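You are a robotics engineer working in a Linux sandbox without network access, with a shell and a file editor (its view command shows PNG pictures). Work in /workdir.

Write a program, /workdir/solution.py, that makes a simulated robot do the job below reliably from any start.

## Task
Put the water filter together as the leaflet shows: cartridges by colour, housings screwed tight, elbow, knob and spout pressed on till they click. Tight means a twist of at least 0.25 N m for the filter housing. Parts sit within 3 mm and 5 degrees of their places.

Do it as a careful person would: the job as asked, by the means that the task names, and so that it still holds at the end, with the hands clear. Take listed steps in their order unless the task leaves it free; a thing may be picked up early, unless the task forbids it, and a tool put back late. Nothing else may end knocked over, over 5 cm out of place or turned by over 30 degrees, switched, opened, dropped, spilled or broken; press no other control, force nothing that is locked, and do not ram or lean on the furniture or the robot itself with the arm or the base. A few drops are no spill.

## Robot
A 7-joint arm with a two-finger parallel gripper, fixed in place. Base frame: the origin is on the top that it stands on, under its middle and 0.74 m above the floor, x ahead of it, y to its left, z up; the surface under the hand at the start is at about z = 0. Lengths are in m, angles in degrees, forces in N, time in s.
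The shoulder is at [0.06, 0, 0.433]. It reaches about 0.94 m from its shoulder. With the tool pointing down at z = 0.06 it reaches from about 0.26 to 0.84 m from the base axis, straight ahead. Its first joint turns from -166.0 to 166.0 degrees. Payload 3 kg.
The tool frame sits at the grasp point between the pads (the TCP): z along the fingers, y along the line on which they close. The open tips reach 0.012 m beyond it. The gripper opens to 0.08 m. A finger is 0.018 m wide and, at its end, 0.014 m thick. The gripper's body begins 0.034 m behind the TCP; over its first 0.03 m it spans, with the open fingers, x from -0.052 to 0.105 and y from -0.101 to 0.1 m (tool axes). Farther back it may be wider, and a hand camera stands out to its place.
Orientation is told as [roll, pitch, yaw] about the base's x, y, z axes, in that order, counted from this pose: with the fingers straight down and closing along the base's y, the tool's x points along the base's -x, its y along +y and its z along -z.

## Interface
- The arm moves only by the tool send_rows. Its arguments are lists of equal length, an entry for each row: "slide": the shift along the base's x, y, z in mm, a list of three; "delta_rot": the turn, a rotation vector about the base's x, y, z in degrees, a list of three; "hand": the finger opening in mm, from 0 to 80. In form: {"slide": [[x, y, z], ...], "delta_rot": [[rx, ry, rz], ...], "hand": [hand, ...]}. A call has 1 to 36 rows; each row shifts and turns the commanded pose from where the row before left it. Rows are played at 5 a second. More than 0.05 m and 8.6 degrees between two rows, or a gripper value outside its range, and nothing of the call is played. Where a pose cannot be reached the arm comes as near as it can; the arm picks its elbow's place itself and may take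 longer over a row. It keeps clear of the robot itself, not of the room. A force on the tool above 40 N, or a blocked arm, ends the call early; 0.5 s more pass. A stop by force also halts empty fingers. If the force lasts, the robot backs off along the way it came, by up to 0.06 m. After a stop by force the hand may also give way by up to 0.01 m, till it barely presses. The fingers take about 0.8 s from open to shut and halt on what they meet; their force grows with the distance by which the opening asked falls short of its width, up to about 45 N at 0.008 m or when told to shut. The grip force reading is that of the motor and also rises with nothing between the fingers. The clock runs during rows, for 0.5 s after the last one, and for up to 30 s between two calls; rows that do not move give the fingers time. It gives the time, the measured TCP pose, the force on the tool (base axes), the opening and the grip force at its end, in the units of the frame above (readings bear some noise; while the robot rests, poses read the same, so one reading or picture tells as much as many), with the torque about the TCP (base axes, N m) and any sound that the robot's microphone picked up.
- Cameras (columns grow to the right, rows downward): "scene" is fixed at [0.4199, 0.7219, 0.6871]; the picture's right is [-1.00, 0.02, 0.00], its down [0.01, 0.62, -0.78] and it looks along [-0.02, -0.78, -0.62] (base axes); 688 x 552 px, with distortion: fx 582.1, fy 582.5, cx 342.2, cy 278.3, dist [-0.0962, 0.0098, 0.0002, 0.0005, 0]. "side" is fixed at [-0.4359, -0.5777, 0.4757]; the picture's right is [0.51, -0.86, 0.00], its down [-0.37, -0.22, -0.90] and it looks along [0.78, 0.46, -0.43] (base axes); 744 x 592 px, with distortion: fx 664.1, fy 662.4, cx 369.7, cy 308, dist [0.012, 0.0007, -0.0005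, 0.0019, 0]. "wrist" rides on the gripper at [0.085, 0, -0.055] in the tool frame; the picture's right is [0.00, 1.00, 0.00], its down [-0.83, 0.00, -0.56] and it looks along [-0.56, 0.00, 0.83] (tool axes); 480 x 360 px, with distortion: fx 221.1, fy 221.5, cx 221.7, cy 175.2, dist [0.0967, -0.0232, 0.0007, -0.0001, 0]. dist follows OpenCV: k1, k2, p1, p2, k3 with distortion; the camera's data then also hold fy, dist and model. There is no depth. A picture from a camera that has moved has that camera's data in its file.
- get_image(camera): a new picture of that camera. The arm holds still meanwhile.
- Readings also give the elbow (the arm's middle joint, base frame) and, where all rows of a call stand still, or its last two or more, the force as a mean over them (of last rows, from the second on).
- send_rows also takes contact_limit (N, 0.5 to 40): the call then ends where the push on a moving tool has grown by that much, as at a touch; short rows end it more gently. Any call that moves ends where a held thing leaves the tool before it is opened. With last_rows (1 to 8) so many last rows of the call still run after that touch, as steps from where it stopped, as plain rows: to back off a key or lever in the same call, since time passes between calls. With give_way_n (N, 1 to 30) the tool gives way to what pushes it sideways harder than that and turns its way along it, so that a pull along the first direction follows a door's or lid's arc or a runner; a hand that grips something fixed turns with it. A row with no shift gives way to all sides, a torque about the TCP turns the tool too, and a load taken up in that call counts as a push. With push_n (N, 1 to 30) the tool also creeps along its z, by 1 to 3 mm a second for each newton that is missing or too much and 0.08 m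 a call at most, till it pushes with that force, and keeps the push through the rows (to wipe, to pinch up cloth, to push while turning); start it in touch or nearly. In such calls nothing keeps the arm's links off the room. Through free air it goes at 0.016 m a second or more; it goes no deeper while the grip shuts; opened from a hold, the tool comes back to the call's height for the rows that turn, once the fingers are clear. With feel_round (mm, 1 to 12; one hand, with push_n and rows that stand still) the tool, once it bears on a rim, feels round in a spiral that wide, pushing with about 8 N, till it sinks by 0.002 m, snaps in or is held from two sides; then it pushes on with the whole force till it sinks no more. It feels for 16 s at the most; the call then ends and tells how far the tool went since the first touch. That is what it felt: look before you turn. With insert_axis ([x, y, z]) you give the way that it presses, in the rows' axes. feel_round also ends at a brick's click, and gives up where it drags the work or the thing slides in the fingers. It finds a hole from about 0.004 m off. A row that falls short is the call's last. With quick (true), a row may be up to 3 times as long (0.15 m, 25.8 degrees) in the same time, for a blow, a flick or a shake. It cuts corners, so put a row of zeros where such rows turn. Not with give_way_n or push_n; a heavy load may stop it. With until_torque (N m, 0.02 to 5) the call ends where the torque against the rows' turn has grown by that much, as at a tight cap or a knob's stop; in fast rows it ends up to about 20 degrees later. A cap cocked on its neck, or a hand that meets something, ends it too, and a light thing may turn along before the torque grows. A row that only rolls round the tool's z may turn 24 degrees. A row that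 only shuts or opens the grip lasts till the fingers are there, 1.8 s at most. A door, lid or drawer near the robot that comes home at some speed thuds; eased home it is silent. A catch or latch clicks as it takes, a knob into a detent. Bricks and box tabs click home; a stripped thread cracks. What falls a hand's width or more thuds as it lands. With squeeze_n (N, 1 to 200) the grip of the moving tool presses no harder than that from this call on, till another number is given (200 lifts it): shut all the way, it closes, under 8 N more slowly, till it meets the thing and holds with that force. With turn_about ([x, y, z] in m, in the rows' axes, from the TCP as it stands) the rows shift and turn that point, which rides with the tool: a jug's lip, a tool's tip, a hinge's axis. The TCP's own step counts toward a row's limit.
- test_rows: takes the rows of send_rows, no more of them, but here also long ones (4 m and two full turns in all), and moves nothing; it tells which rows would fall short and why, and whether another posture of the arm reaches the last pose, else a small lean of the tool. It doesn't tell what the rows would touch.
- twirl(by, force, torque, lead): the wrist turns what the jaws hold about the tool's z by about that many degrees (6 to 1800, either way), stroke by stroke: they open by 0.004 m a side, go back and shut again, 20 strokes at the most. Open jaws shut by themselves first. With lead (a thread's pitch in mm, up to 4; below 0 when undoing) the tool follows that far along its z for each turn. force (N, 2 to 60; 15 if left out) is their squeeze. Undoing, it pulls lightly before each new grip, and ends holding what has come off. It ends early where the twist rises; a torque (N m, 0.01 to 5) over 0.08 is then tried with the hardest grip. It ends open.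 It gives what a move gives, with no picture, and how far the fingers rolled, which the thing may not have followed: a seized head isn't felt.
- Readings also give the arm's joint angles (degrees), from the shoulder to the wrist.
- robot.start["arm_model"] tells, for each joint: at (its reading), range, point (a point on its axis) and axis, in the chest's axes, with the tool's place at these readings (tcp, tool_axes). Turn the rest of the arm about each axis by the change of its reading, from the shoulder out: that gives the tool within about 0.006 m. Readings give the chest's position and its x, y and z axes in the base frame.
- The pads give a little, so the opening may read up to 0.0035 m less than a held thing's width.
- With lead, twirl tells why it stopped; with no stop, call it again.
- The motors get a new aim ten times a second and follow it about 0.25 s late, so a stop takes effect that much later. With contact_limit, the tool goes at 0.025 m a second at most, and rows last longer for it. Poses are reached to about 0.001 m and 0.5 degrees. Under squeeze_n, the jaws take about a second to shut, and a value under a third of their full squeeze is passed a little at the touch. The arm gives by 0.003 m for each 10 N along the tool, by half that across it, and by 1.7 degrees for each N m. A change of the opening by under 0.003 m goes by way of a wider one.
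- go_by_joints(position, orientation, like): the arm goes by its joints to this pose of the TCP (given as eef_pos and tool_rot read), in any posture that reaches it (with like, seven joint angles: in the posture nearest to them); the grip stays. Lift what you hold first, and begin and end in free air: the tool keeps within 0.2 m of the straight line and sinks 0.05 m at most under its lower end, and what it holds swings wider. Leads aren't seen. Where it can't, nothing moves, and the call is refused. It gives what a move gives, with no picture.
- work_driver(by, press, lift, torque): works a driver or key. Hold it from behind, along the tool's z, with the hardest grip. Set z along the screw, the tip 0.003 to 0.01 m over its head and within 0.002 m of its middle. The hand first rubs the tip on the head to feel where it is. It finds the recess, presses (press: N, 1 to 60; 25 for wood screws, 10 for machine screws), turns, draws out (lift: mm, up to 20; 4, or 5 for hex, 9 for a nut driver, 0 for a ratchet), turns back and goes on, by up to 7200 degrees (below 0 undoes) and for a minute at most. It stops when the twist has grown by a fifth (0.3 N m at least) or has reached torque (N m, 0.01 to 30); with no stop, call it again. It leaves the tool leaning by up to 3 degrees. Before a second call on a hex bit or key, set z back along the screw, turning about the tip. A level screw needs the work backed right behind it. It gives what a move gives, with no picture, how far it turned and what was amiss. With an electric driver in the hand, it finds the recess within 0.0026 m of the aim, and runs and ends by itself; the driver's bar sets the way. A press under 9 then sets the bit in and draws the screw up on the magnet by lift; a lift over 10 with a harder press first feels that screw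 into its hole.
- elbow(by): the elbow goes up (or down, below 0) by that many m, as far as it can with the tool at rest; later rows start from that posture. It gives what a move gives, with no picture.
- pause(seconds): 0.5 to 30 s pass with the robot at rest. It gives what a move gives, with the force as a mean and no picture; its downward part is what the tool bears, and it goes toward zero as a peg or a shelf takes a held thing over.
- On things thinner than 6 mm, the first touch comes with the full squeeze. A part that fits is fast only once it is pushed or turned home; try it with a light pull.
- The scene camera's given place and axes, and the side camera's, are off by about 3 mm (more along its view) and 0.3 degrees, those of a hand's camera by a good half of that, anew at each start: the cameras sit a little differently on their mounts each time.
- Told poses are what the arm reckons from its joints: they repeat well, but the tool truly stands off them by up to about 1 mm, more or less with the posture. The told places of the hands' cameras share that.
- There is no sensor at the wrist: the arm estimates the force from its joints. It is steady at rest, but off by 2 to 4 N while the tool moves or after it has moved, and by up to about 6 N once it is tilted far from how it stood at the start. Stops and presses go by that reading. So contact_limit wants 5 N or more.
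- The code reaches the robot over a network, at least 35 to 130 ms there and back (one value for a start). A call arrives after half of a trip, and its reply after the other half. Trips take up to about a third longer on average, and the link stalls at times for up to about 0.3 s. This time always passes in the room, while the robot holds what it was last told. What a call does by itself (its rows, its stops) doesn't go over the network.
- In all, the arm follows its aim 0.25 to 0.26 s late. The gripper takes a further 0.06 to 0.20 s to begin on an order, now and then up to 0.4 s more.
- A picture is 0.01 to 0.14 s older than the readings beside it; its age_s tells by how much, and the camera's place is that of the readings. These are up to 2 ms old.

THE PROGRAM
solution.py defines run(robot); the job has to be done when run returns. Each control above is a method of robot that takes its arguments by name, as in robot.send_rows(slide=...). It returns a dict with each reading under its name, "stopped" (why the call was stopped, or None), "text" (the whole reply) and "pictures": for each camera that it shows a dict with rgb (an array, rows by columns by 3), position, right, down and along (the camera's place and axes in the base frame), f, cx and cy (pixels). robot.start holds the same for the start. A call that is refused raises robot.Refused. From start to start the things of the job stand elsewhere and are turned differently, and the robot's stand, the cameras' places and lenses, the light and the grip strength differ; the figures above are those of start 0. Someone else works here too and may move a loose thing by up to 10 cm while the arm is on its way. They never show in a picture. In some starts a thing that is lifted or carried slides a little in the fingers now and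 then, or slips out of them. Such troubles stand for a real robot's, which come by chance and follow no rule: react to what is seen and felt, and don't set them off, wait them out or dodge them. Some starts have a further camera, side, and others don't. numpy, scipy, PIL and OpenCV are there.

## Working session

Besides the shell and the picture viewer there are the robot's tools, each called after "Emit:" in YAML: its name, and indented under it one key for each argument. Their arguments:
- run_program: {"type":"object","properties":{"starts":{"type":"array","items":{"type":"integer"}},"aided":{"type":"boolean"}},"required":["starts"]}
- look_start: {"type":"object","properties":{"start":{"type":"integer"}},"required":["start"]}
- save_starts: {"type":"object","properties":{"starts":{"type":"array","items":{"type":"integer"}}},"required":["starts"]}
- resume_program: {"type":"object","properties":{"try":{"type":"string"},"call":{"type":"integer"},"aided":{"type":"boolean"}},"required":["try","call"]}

Start 0 reads:
clock: 0.0
eef_pos: [0.4608, -0.1519, 0.3526]
tool_rot: [0.0, 0.0, 0.0]
contact_force: [0.0, 0.0, 0.0]
ft_torque: [0.0, 0.0, 0.0]
gripper_width: 0.08
finger_force: 0.1
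joint angles: [13.2, -17.0, -34.1, 146.6, -12.7, 48.3, -11.1]
elbow: [0.0441, -0.0512, 0.755]
chest position: [-0.0001, 0.0001, 0.4331]
chest axes: [[1.0, -0.0002, 0.0], [0.0002, 1.0, 0.0], [0.0, 0.0, 1.0]]
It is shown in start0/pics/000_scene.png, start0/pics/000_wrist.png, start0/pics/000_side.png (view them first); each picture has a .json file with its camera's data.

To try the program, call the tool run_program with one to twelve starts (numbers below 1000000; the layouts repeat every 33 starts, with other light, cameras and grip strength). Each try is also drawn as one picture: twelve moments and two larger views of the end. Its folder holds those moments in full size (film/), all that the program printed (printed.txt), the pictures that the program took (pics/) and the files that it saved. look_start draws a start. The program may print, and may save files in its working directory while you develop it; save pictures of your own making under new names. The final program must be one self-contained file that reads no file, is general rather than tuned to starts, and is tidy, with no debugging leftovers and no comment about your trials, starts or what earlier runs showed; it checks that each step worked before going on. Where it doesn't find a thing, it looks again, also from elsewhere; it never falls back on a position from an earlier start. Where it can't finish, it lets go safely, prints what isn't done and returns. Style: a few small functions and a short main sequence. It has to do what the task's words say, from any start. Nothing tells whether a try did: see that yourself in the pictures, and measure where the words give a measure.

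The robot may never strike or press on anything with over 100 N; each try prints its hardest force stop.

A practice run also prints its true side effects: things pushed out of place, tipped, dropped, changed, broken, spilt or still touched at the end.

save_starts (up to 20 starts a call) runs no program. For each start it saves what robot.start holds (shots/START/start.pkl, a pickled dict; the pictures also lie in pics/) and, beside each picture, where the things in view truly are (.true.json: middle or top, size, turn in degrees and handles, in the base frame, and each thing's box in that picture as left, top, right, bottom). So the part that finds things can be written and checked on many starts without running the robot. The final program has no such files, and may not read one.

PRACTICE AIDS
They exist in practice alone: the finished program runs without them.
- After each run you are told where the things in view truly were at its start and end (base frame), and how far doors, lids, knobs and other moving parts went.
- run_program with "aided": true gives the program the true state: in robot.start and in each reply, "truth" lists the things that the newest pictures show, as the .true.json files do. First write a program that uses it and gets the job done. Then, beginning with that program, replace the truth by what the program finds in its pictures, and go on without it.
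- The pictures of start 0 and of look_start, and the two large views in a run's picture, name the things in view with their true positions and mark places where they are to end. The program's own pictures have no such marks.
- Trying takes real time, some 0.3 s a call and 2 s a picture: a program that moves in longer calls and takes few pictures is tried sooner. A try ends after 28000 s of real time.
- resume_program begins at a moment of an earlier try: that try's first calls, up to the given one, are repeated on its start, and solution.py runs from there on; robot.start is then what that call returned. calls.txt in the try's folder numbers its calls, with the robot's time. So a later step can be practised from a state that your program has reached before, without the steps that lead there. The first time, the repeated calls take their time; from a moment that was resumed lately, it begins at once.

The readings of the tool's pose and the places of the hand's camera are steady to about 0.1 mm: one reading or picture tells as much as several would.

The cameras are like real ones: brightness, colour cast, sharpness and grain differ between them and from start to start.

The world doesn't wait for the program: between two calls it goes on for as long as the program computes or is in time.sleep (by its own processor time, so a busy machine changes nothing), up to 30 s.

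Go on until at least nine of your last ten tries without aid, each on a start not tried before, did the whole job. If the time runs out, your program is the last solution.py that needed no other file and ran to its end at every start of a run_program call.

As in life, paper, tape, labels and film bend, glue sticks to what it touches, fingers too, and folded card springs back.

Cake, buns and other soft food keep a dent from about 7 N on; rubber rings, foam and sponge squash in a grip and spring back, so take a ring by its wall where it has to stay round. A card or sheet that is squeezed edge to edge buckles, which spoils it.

```bash
cd /workdir; ls -laR . | head -50; cat start0/pics/*.json
```

```text
.:
total 16
drwxr-xr-x  4 agent agent 4096 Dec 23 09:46 .
drwxr-xr-x 22 root  root  4096 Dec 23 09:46 ..
drwxr-xr-x  2 agent agent 4096 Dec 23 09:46 pics
drwxr-xr-x  3 agent agent 4096 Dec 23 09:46 start0

./pics:
total 8
drwxr-xr-x 2 agent agent 4096 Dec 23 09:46 .
drwxr-xr-x 4 agent agent 4096 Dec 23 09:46 ..

./start0:
total 12
drwxr-xr-x 3 agent agent 4096 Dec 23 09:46 .
drwxr-xr-x 4 agent agent 4096 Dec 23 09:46 ..
drwxr-xr-x 2 agent agent 4096 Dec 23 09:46 pics

./start0/pics:
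total 1452
drwxr-xr-x 2 agent agent   4096 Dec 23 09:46 .
drwxr-xr-x 3 agent agent   4096 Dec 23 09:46 ..
-rw-r--r-- 1 agent agent    275 Jan  1  1970 000_scene.json
-rw-r--r-- 1 agent agent 541901 Jan  1  1970 000_scene.png
-rw-r--r-- 1 agent agent    275 Jan  1  1970 000_side.json
-rw-r--r-- 1 agent agent 629133 Jan  1  1970 000_side.png
-rw-r--r-- 1 agent agent    274 Jan  1  1970 000_wrist.json
-rw-r--r-- 1 agent agent 287802 Jan  1  1970 000_wrist.png
{"position": [0.4199, 0.7219, 0.6871], "right": [-0.9998, 0.0208, 0.0], "down": [0.0129, 0.621, -0.7837], "along": [-0.0163, -0.7836, -0.6211], "f": 582.1, "cx": 342.2, "cy": 278.3, "fy": 582.5, "dist": [-0.0962, 0.0098, 0.0002, 0.0005, 0], "model": "radial", "age_s": 0.099}{"position": [-0.4359, -0.5777, 0.4757], "right": [0.5075, -0.8617, 0.0], "down": [-0.3702, -0.218, -0.903], "along": [0.7781, 0.4582, -0.4296], "f": 664.1, "cx": 369.7, "cy": 308.0, "fy": 662.4, "dist": [0.012, 0.0007, -0.0005, 0.0019, 0], "model": "radial", "age_s": 0.095}{"position": [0.3754, -0.1518, 0.4071], "right": [-0.0002, 1.0, -0.0009], "down": [0.828, 0.0006, 0.5609], "along": [0.5609, -0.0007, -0.828], "f": 221.1, "cx": 221.7, "cy": 175.2, "fy": 221.5, "dist": [0.0967, -0.0232, 0.0007, -0.0001, 0], "model": "radial", "age_s": 0.08}
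```

View /workdir/start0/pics/000_scene.png

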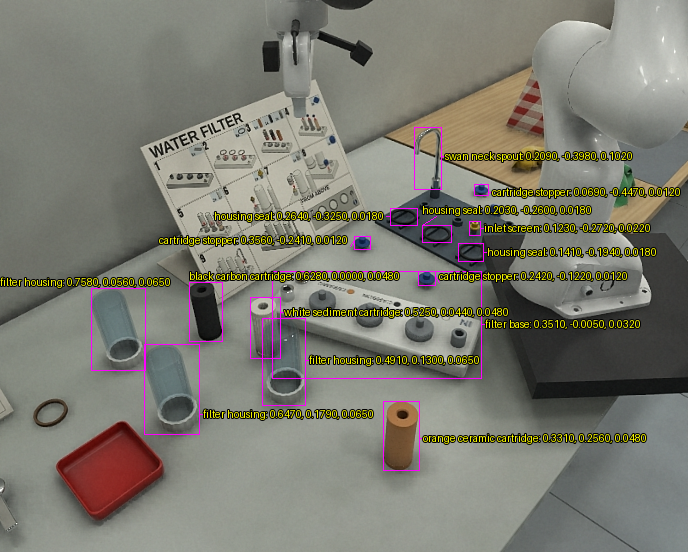

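View /workdir/start0/pics/000_wrist.png

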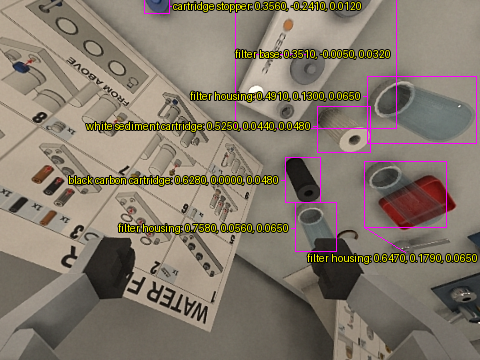

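View /workdir/start0/pics/000_side.png

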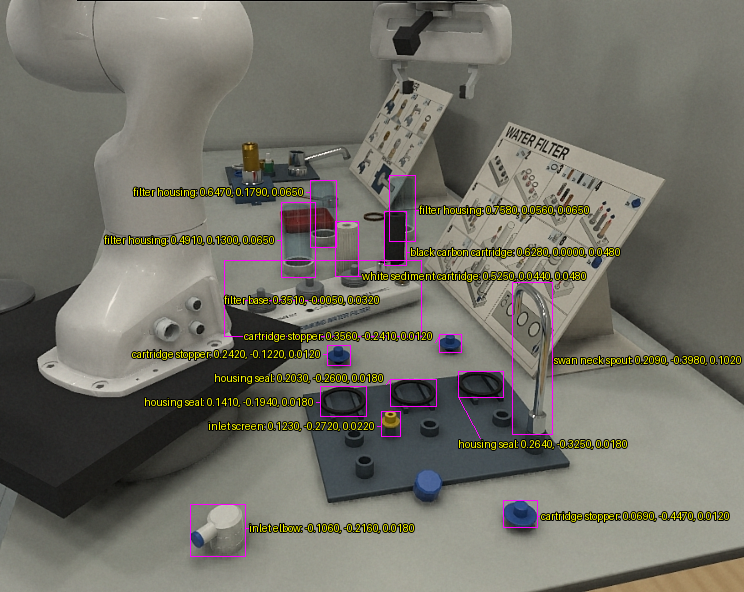

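Emit:
save_starts:
  starts: [0,1,2,3,4,5,6,7,8,9,10,11,12,13,14,15,16,17,18,19]

```text
shots/0: start.pkl, pics/000_scene.true.json, pics/000_wrist.true.json, pics/000_side.true.json
shots/1: start.pkl, pics/000_scene.true.json, pics/000_wrist.true.json, pics/000_side.true.json
shots/2: start.pkl, pics/000_scene.true.json, pics/000_wrist.true.json, pics/000_side.true.json
shots/3: start.pkl, pics/000_scene.true.json, pics/000_wrist.true.json, pics/000_side.true.json
shots/4: start.pkl, pics/000_scene.true.json, pics/000_wrist.true.json, pics/000_side.true.json
shots/5: start.pkl, pics/000_scene.true.json, pics/000_wrist.true.json, pics/000_side.true.json
shots/6: start.pkl, pics/000_scene.true.json, pics/000_wrist.true.json, pics/000_side.true.json
shots/7: start.pkl, pics/000_scene.true.json, pics/000_wrist.true.json, pics/000_side.true.json
shots/8: start.pkl, pics/000_scene.true.json, pics/000_wrist.true.json, pics/000_side.true.json
shots/9: start.pkl, pics/000_scene.true.json, pics/000_wrist.true.json, pics/000_side.true.json
shots/10: start.pkl, pics/000_scene.true.json, pics/000_wrist.true.json, pics/000_side.true.json
shots/11: start.pkl, pics/000_scene.true.json, pics/000_wrist.true.json, pics/000_side.true.json
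shots/12: start.pkl, pics/000_scene.true.json, pics/000_wrist.true.json, pics/000_side.true.json
shots/13: start.pkl, pics/000_scene.true.json, pics/000_wrist.true.json, pics/000_side.true.json
shots/14: start.pkl, pics/000_scene.true.json, pics/000_wrist.true.json, pics/000_side.true.json
shots/15: start.pkl, pics/000_scene.true.json, pics/000_wrist.true.json, pics/000_side.true.json
shots/16: start.pkl, pics/000_scene.true.json, pics/000_wrist.true.json, pics/000_side.true.json
shots/17: start.pkl, pics/000_scene.true.json, pics/000_wrist.true.json, pics/000_side.true.json
shots/18: start.pkl, pics/000_scene.true.json, pics/000_wrist.true.json, pics/000_side.true.json
shots/19: start.pkl, pics/000_scene.true.json, pics/000_wrist.true.json, pics/000_side.true.json
```

```bash
cd /workdir; ls -R shots | head -40; nproc; free -g; python3 -V; python3 -c "import cv2, scipy, numpy; print(cv2.__version__, scipy.__version__, numpy.__version__)"; pip list 2>/dev/null
```

```text
shots:
0
1
10
11
12
13
14
15
16
17
18
19
2
3
4
5
6
7
8
9

shots/0:
pics
start.pkl

shots/0/pics:
000_scene.json
000_scene.png
000_scene.true.json
000_side.json
000_side.png
000_side.true.json
000_wrist.json
000_wrist.png
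000_wrist.true.json

shots/1:
pics
start.pkl
2
               total        used        free      shared  buff/cache   available
Mem:               3           0           3           0           0           3
Swap:              0           0           0
Python 3.13.15
4.12.0 1.16.1 2.3.5
```

```bash
cd /workdir; cat shots/0/pics/*.true.json; python3 -c "
import pickle
s=pickle.load(open('shots/0/start.pkl','rb'))
for k,v in s.items():
    if k!='pictures': print(k,':',v)
for k,v in s['pictures'].items(): print(k,{a:(b if a!='rgb' else b.shape) for a,b in v.items()})
"; python3 -c "import sys,pkgutil; print([m.name for m in pkgutil.iter_modules() if 'site-packages' in str(m.module_finder)])"; which gcc g++ cc
```

```text
{"time_s": 0.0, "things": [{"name": "filter base", "centre": [0.351, -0.005, 0.032], "size": [0.35, 0.116, 0.064], "yaw": -25.0, "tilt": 0, "foot_top_z": [0.0, 0.064], "box": [272, 271, 481, 378]}, {"name": "housing seal", "centre": [0.141, -0.194, 0.018], "size": [0.057, 0.057, 0.004], "yaw": -137.0, "tilt": 0, "foot_top_z": [0.016, 0.021], "box": [458, 243, 483, 261]}, {"name": "white sediment cartridge", "centre": [0.525, 0.044, 0.048], "size": [0.04, 0.04, 0.096], "yaw": -72.0, "tilt": 0, "foot_top_z": [0.0, 0.096], "box": [250, 297, 280, 358]}, {"name": "cartridge stopper", "centre": [0.356, -0.241, 0.012], "size": [0.032, 0.032, 0.024], "yaw": 142.0, "tilt": 0, "foot_top_z": [0.0, 0.024], "box": [354, 236, 370, 249]}, {"name": "housing seal", "centre": [0.203, -0.26, 0.018], "size": [0.057, 0.057, 0.004], "yaw": -137.0, "tilt": 0, "foot_top_z": [0.016, 0.021], "box": [422, 225, 451, 242]}, {"name": "black carbon cartridge", "centre": [0.628, 0.0, 0.048], "size": [0.04, 0.04, 0.096], "yaw": -152.0, "tilt": 0, "foot_top_z": [0.0, 0.096], "box": [189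, 282, 222, 341]}, {"name": "cartridge stopper", "centre": [0.069, -0.447, 0.012], "size": [0.032, 0.032, 0.024], "yaw": 48.0, "tilt": 0, "foot_top_z": [0.0, 0.024], "box": [474, 184, 488, 195]}, {"name": "housing seal", "centre": [0.264, -0.325, 0.018], "size": [0.057, 0.057, 0.004], "yaw": -137.0, "tilt": 0, "foot_top_z": [0.016, 0.021], "box": [390, 208, 417, 225]}, {"name": "orange ceramic cartridge", "centre": [0.331, 0.256, 0.048], "size": [0.04, 0.04, 0.096], "yaw": -170.0, "tilt": 0, "foot_top_z": [0.0, 0.096], "box": [383, 401, 419, 470]}, {"name": "cartridge stopper", "centre": [0.242, -0.122, 0.012], "size": [0.032, 0.032, 0.024], "yaw": -38.0, "tilt": 0, "foot_top_z": [0.0, 0.024], "box": [418, 271, 435, 285]}, {"name": "inlet screen", "centre": [0.123, -0.272, 0.022], "size": [0.022, 0.022, 0.028], "yaw": 2.0, "tilt": 0, "foot_top_z": [0.008, 0.036], "box": [469, 221, 480, 235]}, {"name": "filter housing", "centre": [0.491, 0.13, 0.065], "size": [0.058, 0.058, 0.129], "yaw": 101.0, "tilt": 0, "foot_top_z": [0.0, 0.129], "box": [262, 318, 305, 405]}, {"name": "filter housing", "centre": [0.647, 0.179, 0.065], "size": [0.058, 0.058, 0.129], "yaw": 143.0, "tilt": 0, "foot_top_z": [0.0, 0.129], "box": [144, 344, 199, 434]}, {"name": "filter housing", "centre": [0.758, 0.056, 0.065], "size": [0.058, 0.058, 0.129], "yaw": -171.0, "tilt": 0, "foot_top_z": [0.0, 0.129], "box": [91, 288, 145, 370]}, {"name": "inlet elbow", "centre": [-0.106, -0.216, 0.018], "size": [0.032, 0.05, 0.036], "yaw": 81.0, "tilt": 0, "foot_top_z": [0.0, 0.036]}, {"name": "swan neck spout", "centre": [0.209, -0.398, 0.102], "size": [0.019, 0.088, 0.174], "yaw": 133.0, "tilt": 3, "foot_top_z": [0.013, 0.191], "box": [414, 127, 441, 189]}]}{"time_s": 0.0, "things": [{"name": "filter base", "centre":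 [0.351, -0.005, 0.032], "size": [0.35, 0.116, 0.064], "yaw": -25.0, "tilt": 0, "foot_top_z": [0.0, 0.064], "box": [224, 260, 421, 336]}, {"name": "housing seal", "centre": [0.141, -0.194, 0.018], "size": [0.057, 0.057, 0.004], "yaw": -137.0, "tilt": 0, "foot_top_z": [0.016, 0.021], "box": [320, 386, 366, 416]}, {"name": "white sediment cartridge", "centre": [0.525, 0.044, 0.048], "size": [0.04, 0.04, 0.096], "yaw": -72.0, "tilt": 0, "foot_top_z": [0.0, 0.096], "box": [335, 221, 358, 276]}, {"name": "cartridge stopper", "centre": [0.356, -0.241, 0.012], "size": [0.032, 0.032, 0.024], "yaw": 142.0, "tilt": 0, "foot_top_z": [0.0, 0.024], "box": [439, 334, 461, 352]}, {"name": "housing seal", "centre": [0.203, -0.26, 0.018], "size": [0.057, 0.057, 0.004], "yaw": -137.0, "tilt": 0, "foot_top_z": [0.016, 0.021], "box": [390, 379, 436, 406]}, {"name": "black carbon cartridge", "centre": [0.628, 0.0, 0.048], "size": [0.04, 0.04, 0.096], "yaw": -152.0, "tilt": 0, "foot_top_z": [0.0, 0.096], "box": [384, 211, 406, 265]}, {"name": "cartridge stopper", "centre": [0.069, -0.447, 0.012], "size": [0.032, 0.032, 0.024], "yaw": 48.0, "tilt": 0, "foot_top_z": [0.0, 0.024], "box": [503, 500, 537, 527]}, {"name": "housing seal", "centre": [0.264, -0.325, 0.018], "size": [0.057, 0.057, 0.004], "yaw": -137.0, "tilt": 0, "foot_top_z": [0.016, 0.021], "box": [458, 371, 503, 397]}, {"name": "orange ceramic cartridge", "centre": [0.331, 0.256, 0.048], "size": [0.04, 0.04, 0.096], "yaw": -170.0, "tilt": 0, "foot_top_z": [0.0, 0.096]}, {"name": "cartridge stopper", "centre": [0.242, -0.122, 0.012], "size": [0.032, 0.032, 0.024], "yaw": -38.0, "tilt": 0, "foot_top_z": [0.0, 0.024], "box": [327, 345, 350, 365]}, {"name": "inlet screen", "centre": [0.123, -0.272, 0.022], "size": [0.022, 0.022, 0.028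], "yaw": 2.0, "tilt": 0, "foot_top_z": [0.008, 0.036], "box": [381, 411, 400, 436]}, {"name": "filter housing", "centre": [0.491, 0.13, 0.065], "size": [0.058, 0.058, 0.129], "yaw": 101.0, "tilt": 0, "foot_top_z": [0.0, 0.129], "box": [281, 202, 315, 277]}, {"name": "filter housing", "centre": [0.647, 0.179, 0.065], "size": [0.058, 0.058, 0.129], "yaw": 143.0, "tilt": 0, "foot_top_z": [0.0, 0.129], "box": [310, 180, 336, 247]}, {"name": "filter housing", "centre": [0.758, 0.056, 0.065], "size": [0.058, 0.058, 0.129], "yaw": -171.0, "tilt": 0, "foot_top_z": [0.0, 0.129], "box": [389, 175, 415, 241]}, {"name": "inlet elbow", "centre": [-0.106, -0.216, 0.018], "size": [0.032, 0.05, 0.036], "yaw": 81.0, "tilt": 0, "foot_top_z": [0.0, 0.036], "box": [190, 504, 245, 556]}, {"name": "swan neck spout", "centre": [0.209, -0.398, 0.102], "size": [0.019, 0.088, 0.174], "yaw": 133.0, "tilt": 3, "foot_top_z": [0.013, 0.191], "box": [512, 282, 552, 434]}]}{"time_s": 0.0, "things": [{"name": "filter base", "centre": [0.351, -0.005, 0.032], "size": [0.35, 0.116, 0.064], "yaw": -25.0, "tilt": 0, "foot_top_z": [0.0, 0.064], "box": [235, -19, 396, 128]}, {"name": "housing seal", "centre": [0.141, -0.194, 0.018], "size": [0.057, 0.057, 0.004], "yaw": -137.0, "tilt": 0, "foot_top_z": [0.016, 0.021]}, {"name": "white sediment cartridge", "centre": [0.525, 0.044, 0.048], "size": [0.04, 0.04, 0.096], "yaw": -72.0, "tilt": 0, "foot_top_z": [0.0, 0.096], "box": [317, 106, 370, 152]}, {"name": "cartridge stopper", "centre": [0.356, -0.241, 0.012], "size": [0.032, 0.032, 0.024], "yaw": 142.0, "tilt": 0, "foot_top_z": [0.0, 0.024], "box": [144, -15, 169, 13]}, {"name": "housing seal", "centre": [0.203, -0.26, 0.018], "size": [0.057, 0.057, 0.004], "yaw": -137.0, "tilt": 0, "foot_top_z": [0.016, 0.021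]}, {"name": "black carbon cartridge", "centre": [0.628, 0.0, 0.048], "size": [0.04, 0.04, 0.096], "yaw": -152.0, "tilt": 0, "foot_top_z": [0.0, 0.096], "box": [285, 157, 320, 202]}, {"name": "cartridge stopper", "centre": [0.069, -0.447, 0.012], "size": [0.032, 0.032, 0.024], "yaw": 48.0, "tilt": 0, "foot_top_z": [0.0, 0.024]}, {"name": "housing seal", "centre": [0.264, -0.325, 0.018], "size": [0.057, 0.057, 0.004], "yaw": -137.0, "tilt": 0, "foot_top_z": [0.016, 0.021]}, {"name": "orange ceramic cartridge", "centre": [0.331, 0.256, 0.048], "size": [0.04, 0.04, 0.096], "yaw": -170.0, "tilt": 0, "foot_top_z": [0.0, 0.096]}, {"name": "cartridge stopper", "centre": [0.242, -0.122, 0.012], "size": [0.032, 0.032, 0.024], "yaw": -38.0, "tilt": 0, "foot_top_z": [0.0, 0.024]}, {"name": "inlet screen", "centre": [0.123, -0.272, 0.022], "size": [0.022, 0.022, 0.028], "yaw": 2.0, "tilt": 0, "foot_top_z": [0.008, 0.036]}, {"name": "filter housing", "centre": [0.491, 0.13, 0.065], "size": [0.058, 0.058, 0.129], "yaw": 101.0, "tilt": 0, "foot_top_z": [0.0, 0.129], "box": [367, 76, 476, 143]}, {"name": "filter housing", "centre": [0.647, 0.179, 0.065], "size": [0.058, 0.058, 0.129], "yaw": 143.0, "tilt": 0, "foot_top_z": [0.0, 0.129], "box": [364, 161, 446, 227]}, {"name": "filter housing", "centre": [0.758, 0.056, 0.065], "size": [0.058, 0.058, 0.129], "yaw": -171.0, "tilt": 0, "foot_top_z": [0.0, 0.129], "box": [295, 202, 336, 251]}, {"name": "inlet elbow", "centre": [-0.106, -0.216, 0.018], "size": [0.032, 0.05, 0.036], "yaw": 81.0, "tilt": 0, "foot_top_z": [0.0, 0.036]}, {"name": "swan neck spout", "centre": [0.209, -0.398, 0.102], "size": [0.019, 0.088, 0.174], "yaw": 133.0, "tilt": 3, "foot_top_z": [0.013, 0.191]}]}stopped : None
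text : clock: 0.0
eef_pos: [0.4608, -0.1519, 0.3526]
tool_rot: [0.0, 0.0, 0.0]
contact_force: [0.0, 0.0, 0.0]
ft_torque: [0.0, 0.0, 0.0]
gripper_width: 0.08
finger_force: 0.1
joint angles: [13.2, -17.0, -34.1, 146.6, -12.7, 48.3, -11.1]
elbow: [0.0441, -0.0512, 0.755]
chest position: [-0.0001, 0.0001, 0.4331]
chest axes: [[1.0, -0.0002, 0.0], [0.0002, 1.0, 0.0], [0.0, 0.0, 1.0]]
clock : 0.0
eef_pos : [0.4608, -0.1519, 0.3526]
tool_rot : [0.0, 0.0, 0.0]
contact_force : [0.0, 0.0, 0.0]
ft_torque : [0.0, 0.0, 0.0]
gripper_width : 0.08
finger_force : 0.1
joint angles : [13.2, -17.0, -34.1, 146.6, -12.7, 48.3, -11.1]
elbow : [0.0441, -0.0512, 0.755]
chest position : [-0.0001, 0.0001, 0.4331]
chest axes : [[1.0, -0.0002, 0.0], [0.0002, 1.0, 0.0], [0.0, 0.0, 1.0]]
arm_model : {'at': [13.24, -16.96, -34.07, 146.64, -12.71, 48.26, -11.15], 'range': [[-164.0, 164.0], [-99.0, 99.0], [-164.0, 164.0], [6.0, 174.0], [-164.0, 164.0], [-33.0, 179.0], [-209.0, 119.0]], 'point': [[0.06, 0.0, 0.0], [0.06, 0.0, 0.0], [-0.0297, -0.0211, 0.3023], [0.0445, -0.0511, 0.3222], [0.3746, -0.1346, 0.1265], [0.3746, -0.1346, 0.1265], [0.4609, -0.1517, 0.0195]], 'axis': [[0.0, 0.0, 1.0], [-0.229, 0.9734, 0.0], [-0.2839, -0.0668, 0.9565], [0.3319, 0.9291, 0.1634], [0.7319, -0.1443, -0.666], [0.1929, 0.9812, -0.0007], [-0.0004, -0.0006, -1.0]], 'slides': [False, False, False, False, False, False, False], 'tcp': [0.4609, -0.1518, -0.0805], 'tool_axes': [[-1.0, -0.0005, 0.0004], [-0.0005, 1.0, -0.0006], [-0.0004, -0.0006, -1.0]]}
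scene {'position': array([0.4199, 0.7219, 0.6871]), 'right': array([-0.9998,  0.0208,  0.    ]), 'down': array([ 0.0129,  0.621 , -0.7837]), 'along': array([-0.0163, -0.7836, -0.6211]), 'f': 582.1, 'cx': 342.2, 'cy': 278.3, 'fy': 582.5, 'dist': array([-0.0962,  0.0098,  0.0002,  0.0005,  0.    ]), 'model': 'radial', 'age_s': 0.099, 'rgb': (552, 688, 3)}
wrist {'position': array([ 0.3754, -0.1518,  0.4071]), 'right': array([-2.e-04,  1.e+00, -9.e-04]), 'down': array([8.280e-01, 6.000e-04, 5.609e-01]), 'along': array([ 5.609e-01, -7.000e-04, -8.280e-01]), 'f': 221.1, 'cx': 221.7, 'cy': 175.2, 'fy': 221.5, 'dist': array([ 0.0967, -0.0232,  0.0007, -0.0001,  0.    ]), 'model': 'radial', 'age_s': 0.08, 'rgb': (360, 480, 3)}
side {'position': array([-0.4359, -0.5777,  0.4757]), 'right': array([ 0.5075, -0.8617,  0.    ]), 'down': array([-0.3702, -0.218 , -0.903 ]), 'along': array([ 0.7781,  0.4582, -0.4296]), 'f': 664.1, 'cx': 369.7, 'cy': 308.0, 'fy': 662.4, 'dist': array([ 0.012 ,  0.0007, -0.0005,  0.0019,  0.    ]), 'model': 'radial', 'age_s': 0.095, 'rgb': (592, 744, 3)}
['OpenGL', 'PIL', 'absl', 'etils', 'fsspec', 'glfw', 'importlib_resources', 'mujoco', 'numpy', 'scipy', 'typing_extensions', 'zipp']which: no gcc in (/usr/local/sbin:/usr/local/bin:/usr/sbin:/usr/bin:/sbin:/bin)
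which: no g++ in (/usr/local/sbin:/usr/local/bin:/usr/sbin:/usr/bin:/sbin:/bin)
which: no cc in (/usr/local/sbin:/usr/local/bin:/usr/sbin:/usr/bin:/sbin:/bin)
```

Emit:
save_starts:
  starts: [20,21,22,23,24,25,26,27,28,29,30,31,32]

```text
shots/20: start.pkl, pics/000_scene.true.json, pics/000_wrist.true.json, pics/000_side.true.json
shots/21: start.pkl, pics/000_scene.true.json, pics/000_wrist.true.json, pics/000_side.true.json
shots/22: start.pkl, pics/000_scene.true.json, pics/000_wrist.true.json, pics/000_side.true.json
shots/23: start.pkl, pics/000_scene.true.json, pics/000_wrist.true.json, pics/000_side.true.json
shots/24: start.pkl, pics/000_scene.true.json, pics/000_wrist.true.json, pics/000_side.true.json
shots/25: start.pkl, pics/000_scene.true.json, pics/000_wrist.true.json, pics/000_side.true.json
shots/26: start.pkl, pics/000_scene.true.json, pics/000_wrist.true.json, pics/000_side.true.json
shots/27: start.pkl, pics/000_scene.true.json, pics/000_wrist.true.json, pics/000_side.true.json
shots/28: start.pkl, pics/000_scene.true.json, pics/000_wrist.true.json, pics/000_side.true.json
shots/29: start.pkl, pics/000_scene.true.json, pics/000_wrist.true.json, pics/000_side.true.json
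shots/30: start.pkl, pics/000_scene.true.json, pics/000_wrist.true.json, pics/000_side.true.json
shots/31: start.pkl, pics/000_scene.true.json, pics/000_wrist.true.json, pics/000_side.true.json
shots/32: start.pkl, pics/000_scene.true.json, pics/000_wrist.true.json, pics/000_side.true.json
```

```bash
cd /workdir; mkdir -p tmp; cat > tmp/mont.py <<'E'
import cv2, numpy as np, sys
def mont(files, cols, out, scale=1.0, labels=None):
    ims=[cv2.imread(f) if isinstance(f,str) else f for f in files]
    ims=[cv2.resize(i,None,fx=scale,fy=scale,interpolation=cv2.INTER_AREA if scale<1 else cv2.INTER_CUBIC) if i is not None else np.zeros((10,10,3),np.uint8) for i in ims]
    h=max(i.shape[0] for i in ims); w=max(i.shape[1] for i in ims)
    rows=(len(ims)+cols-1)//cols
    M=np.zeros((rows*h,cols*w,3),np.uint8)
    for k,i in enumerate(ims):
        r,c=divmod(k,cols); M[r*h:r*h+i.shape[0],c*w:c*w+i.shape[1]]=i
        if labels is not None: cv2.putText(M,str(labels[k]),(c*w+4,r*h+16),0,0.55,(0,255,255),2)
    cv2.imwrite(out,M)
E
python3 -c "
import sys; sys.path.insert(0,'tmp')
from mont import *
for a in range(3):
    r=range(1+a*6,7+a*6)
    mont([f'shots/{i}/pics/000_scene.png' for i in r],3,f'tmp/m{a}.png',0.9,list(r))
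i=cv2.imread('shots/0/pics/000_scene.png'); cv2.imwrite('tmp/l.png',cv2.resize(i[70:310,130:380],None,fx=4.5,fy=4.5,interpolation=cv2.INTER_CUBIC))
"
```

```text
(no output)
```

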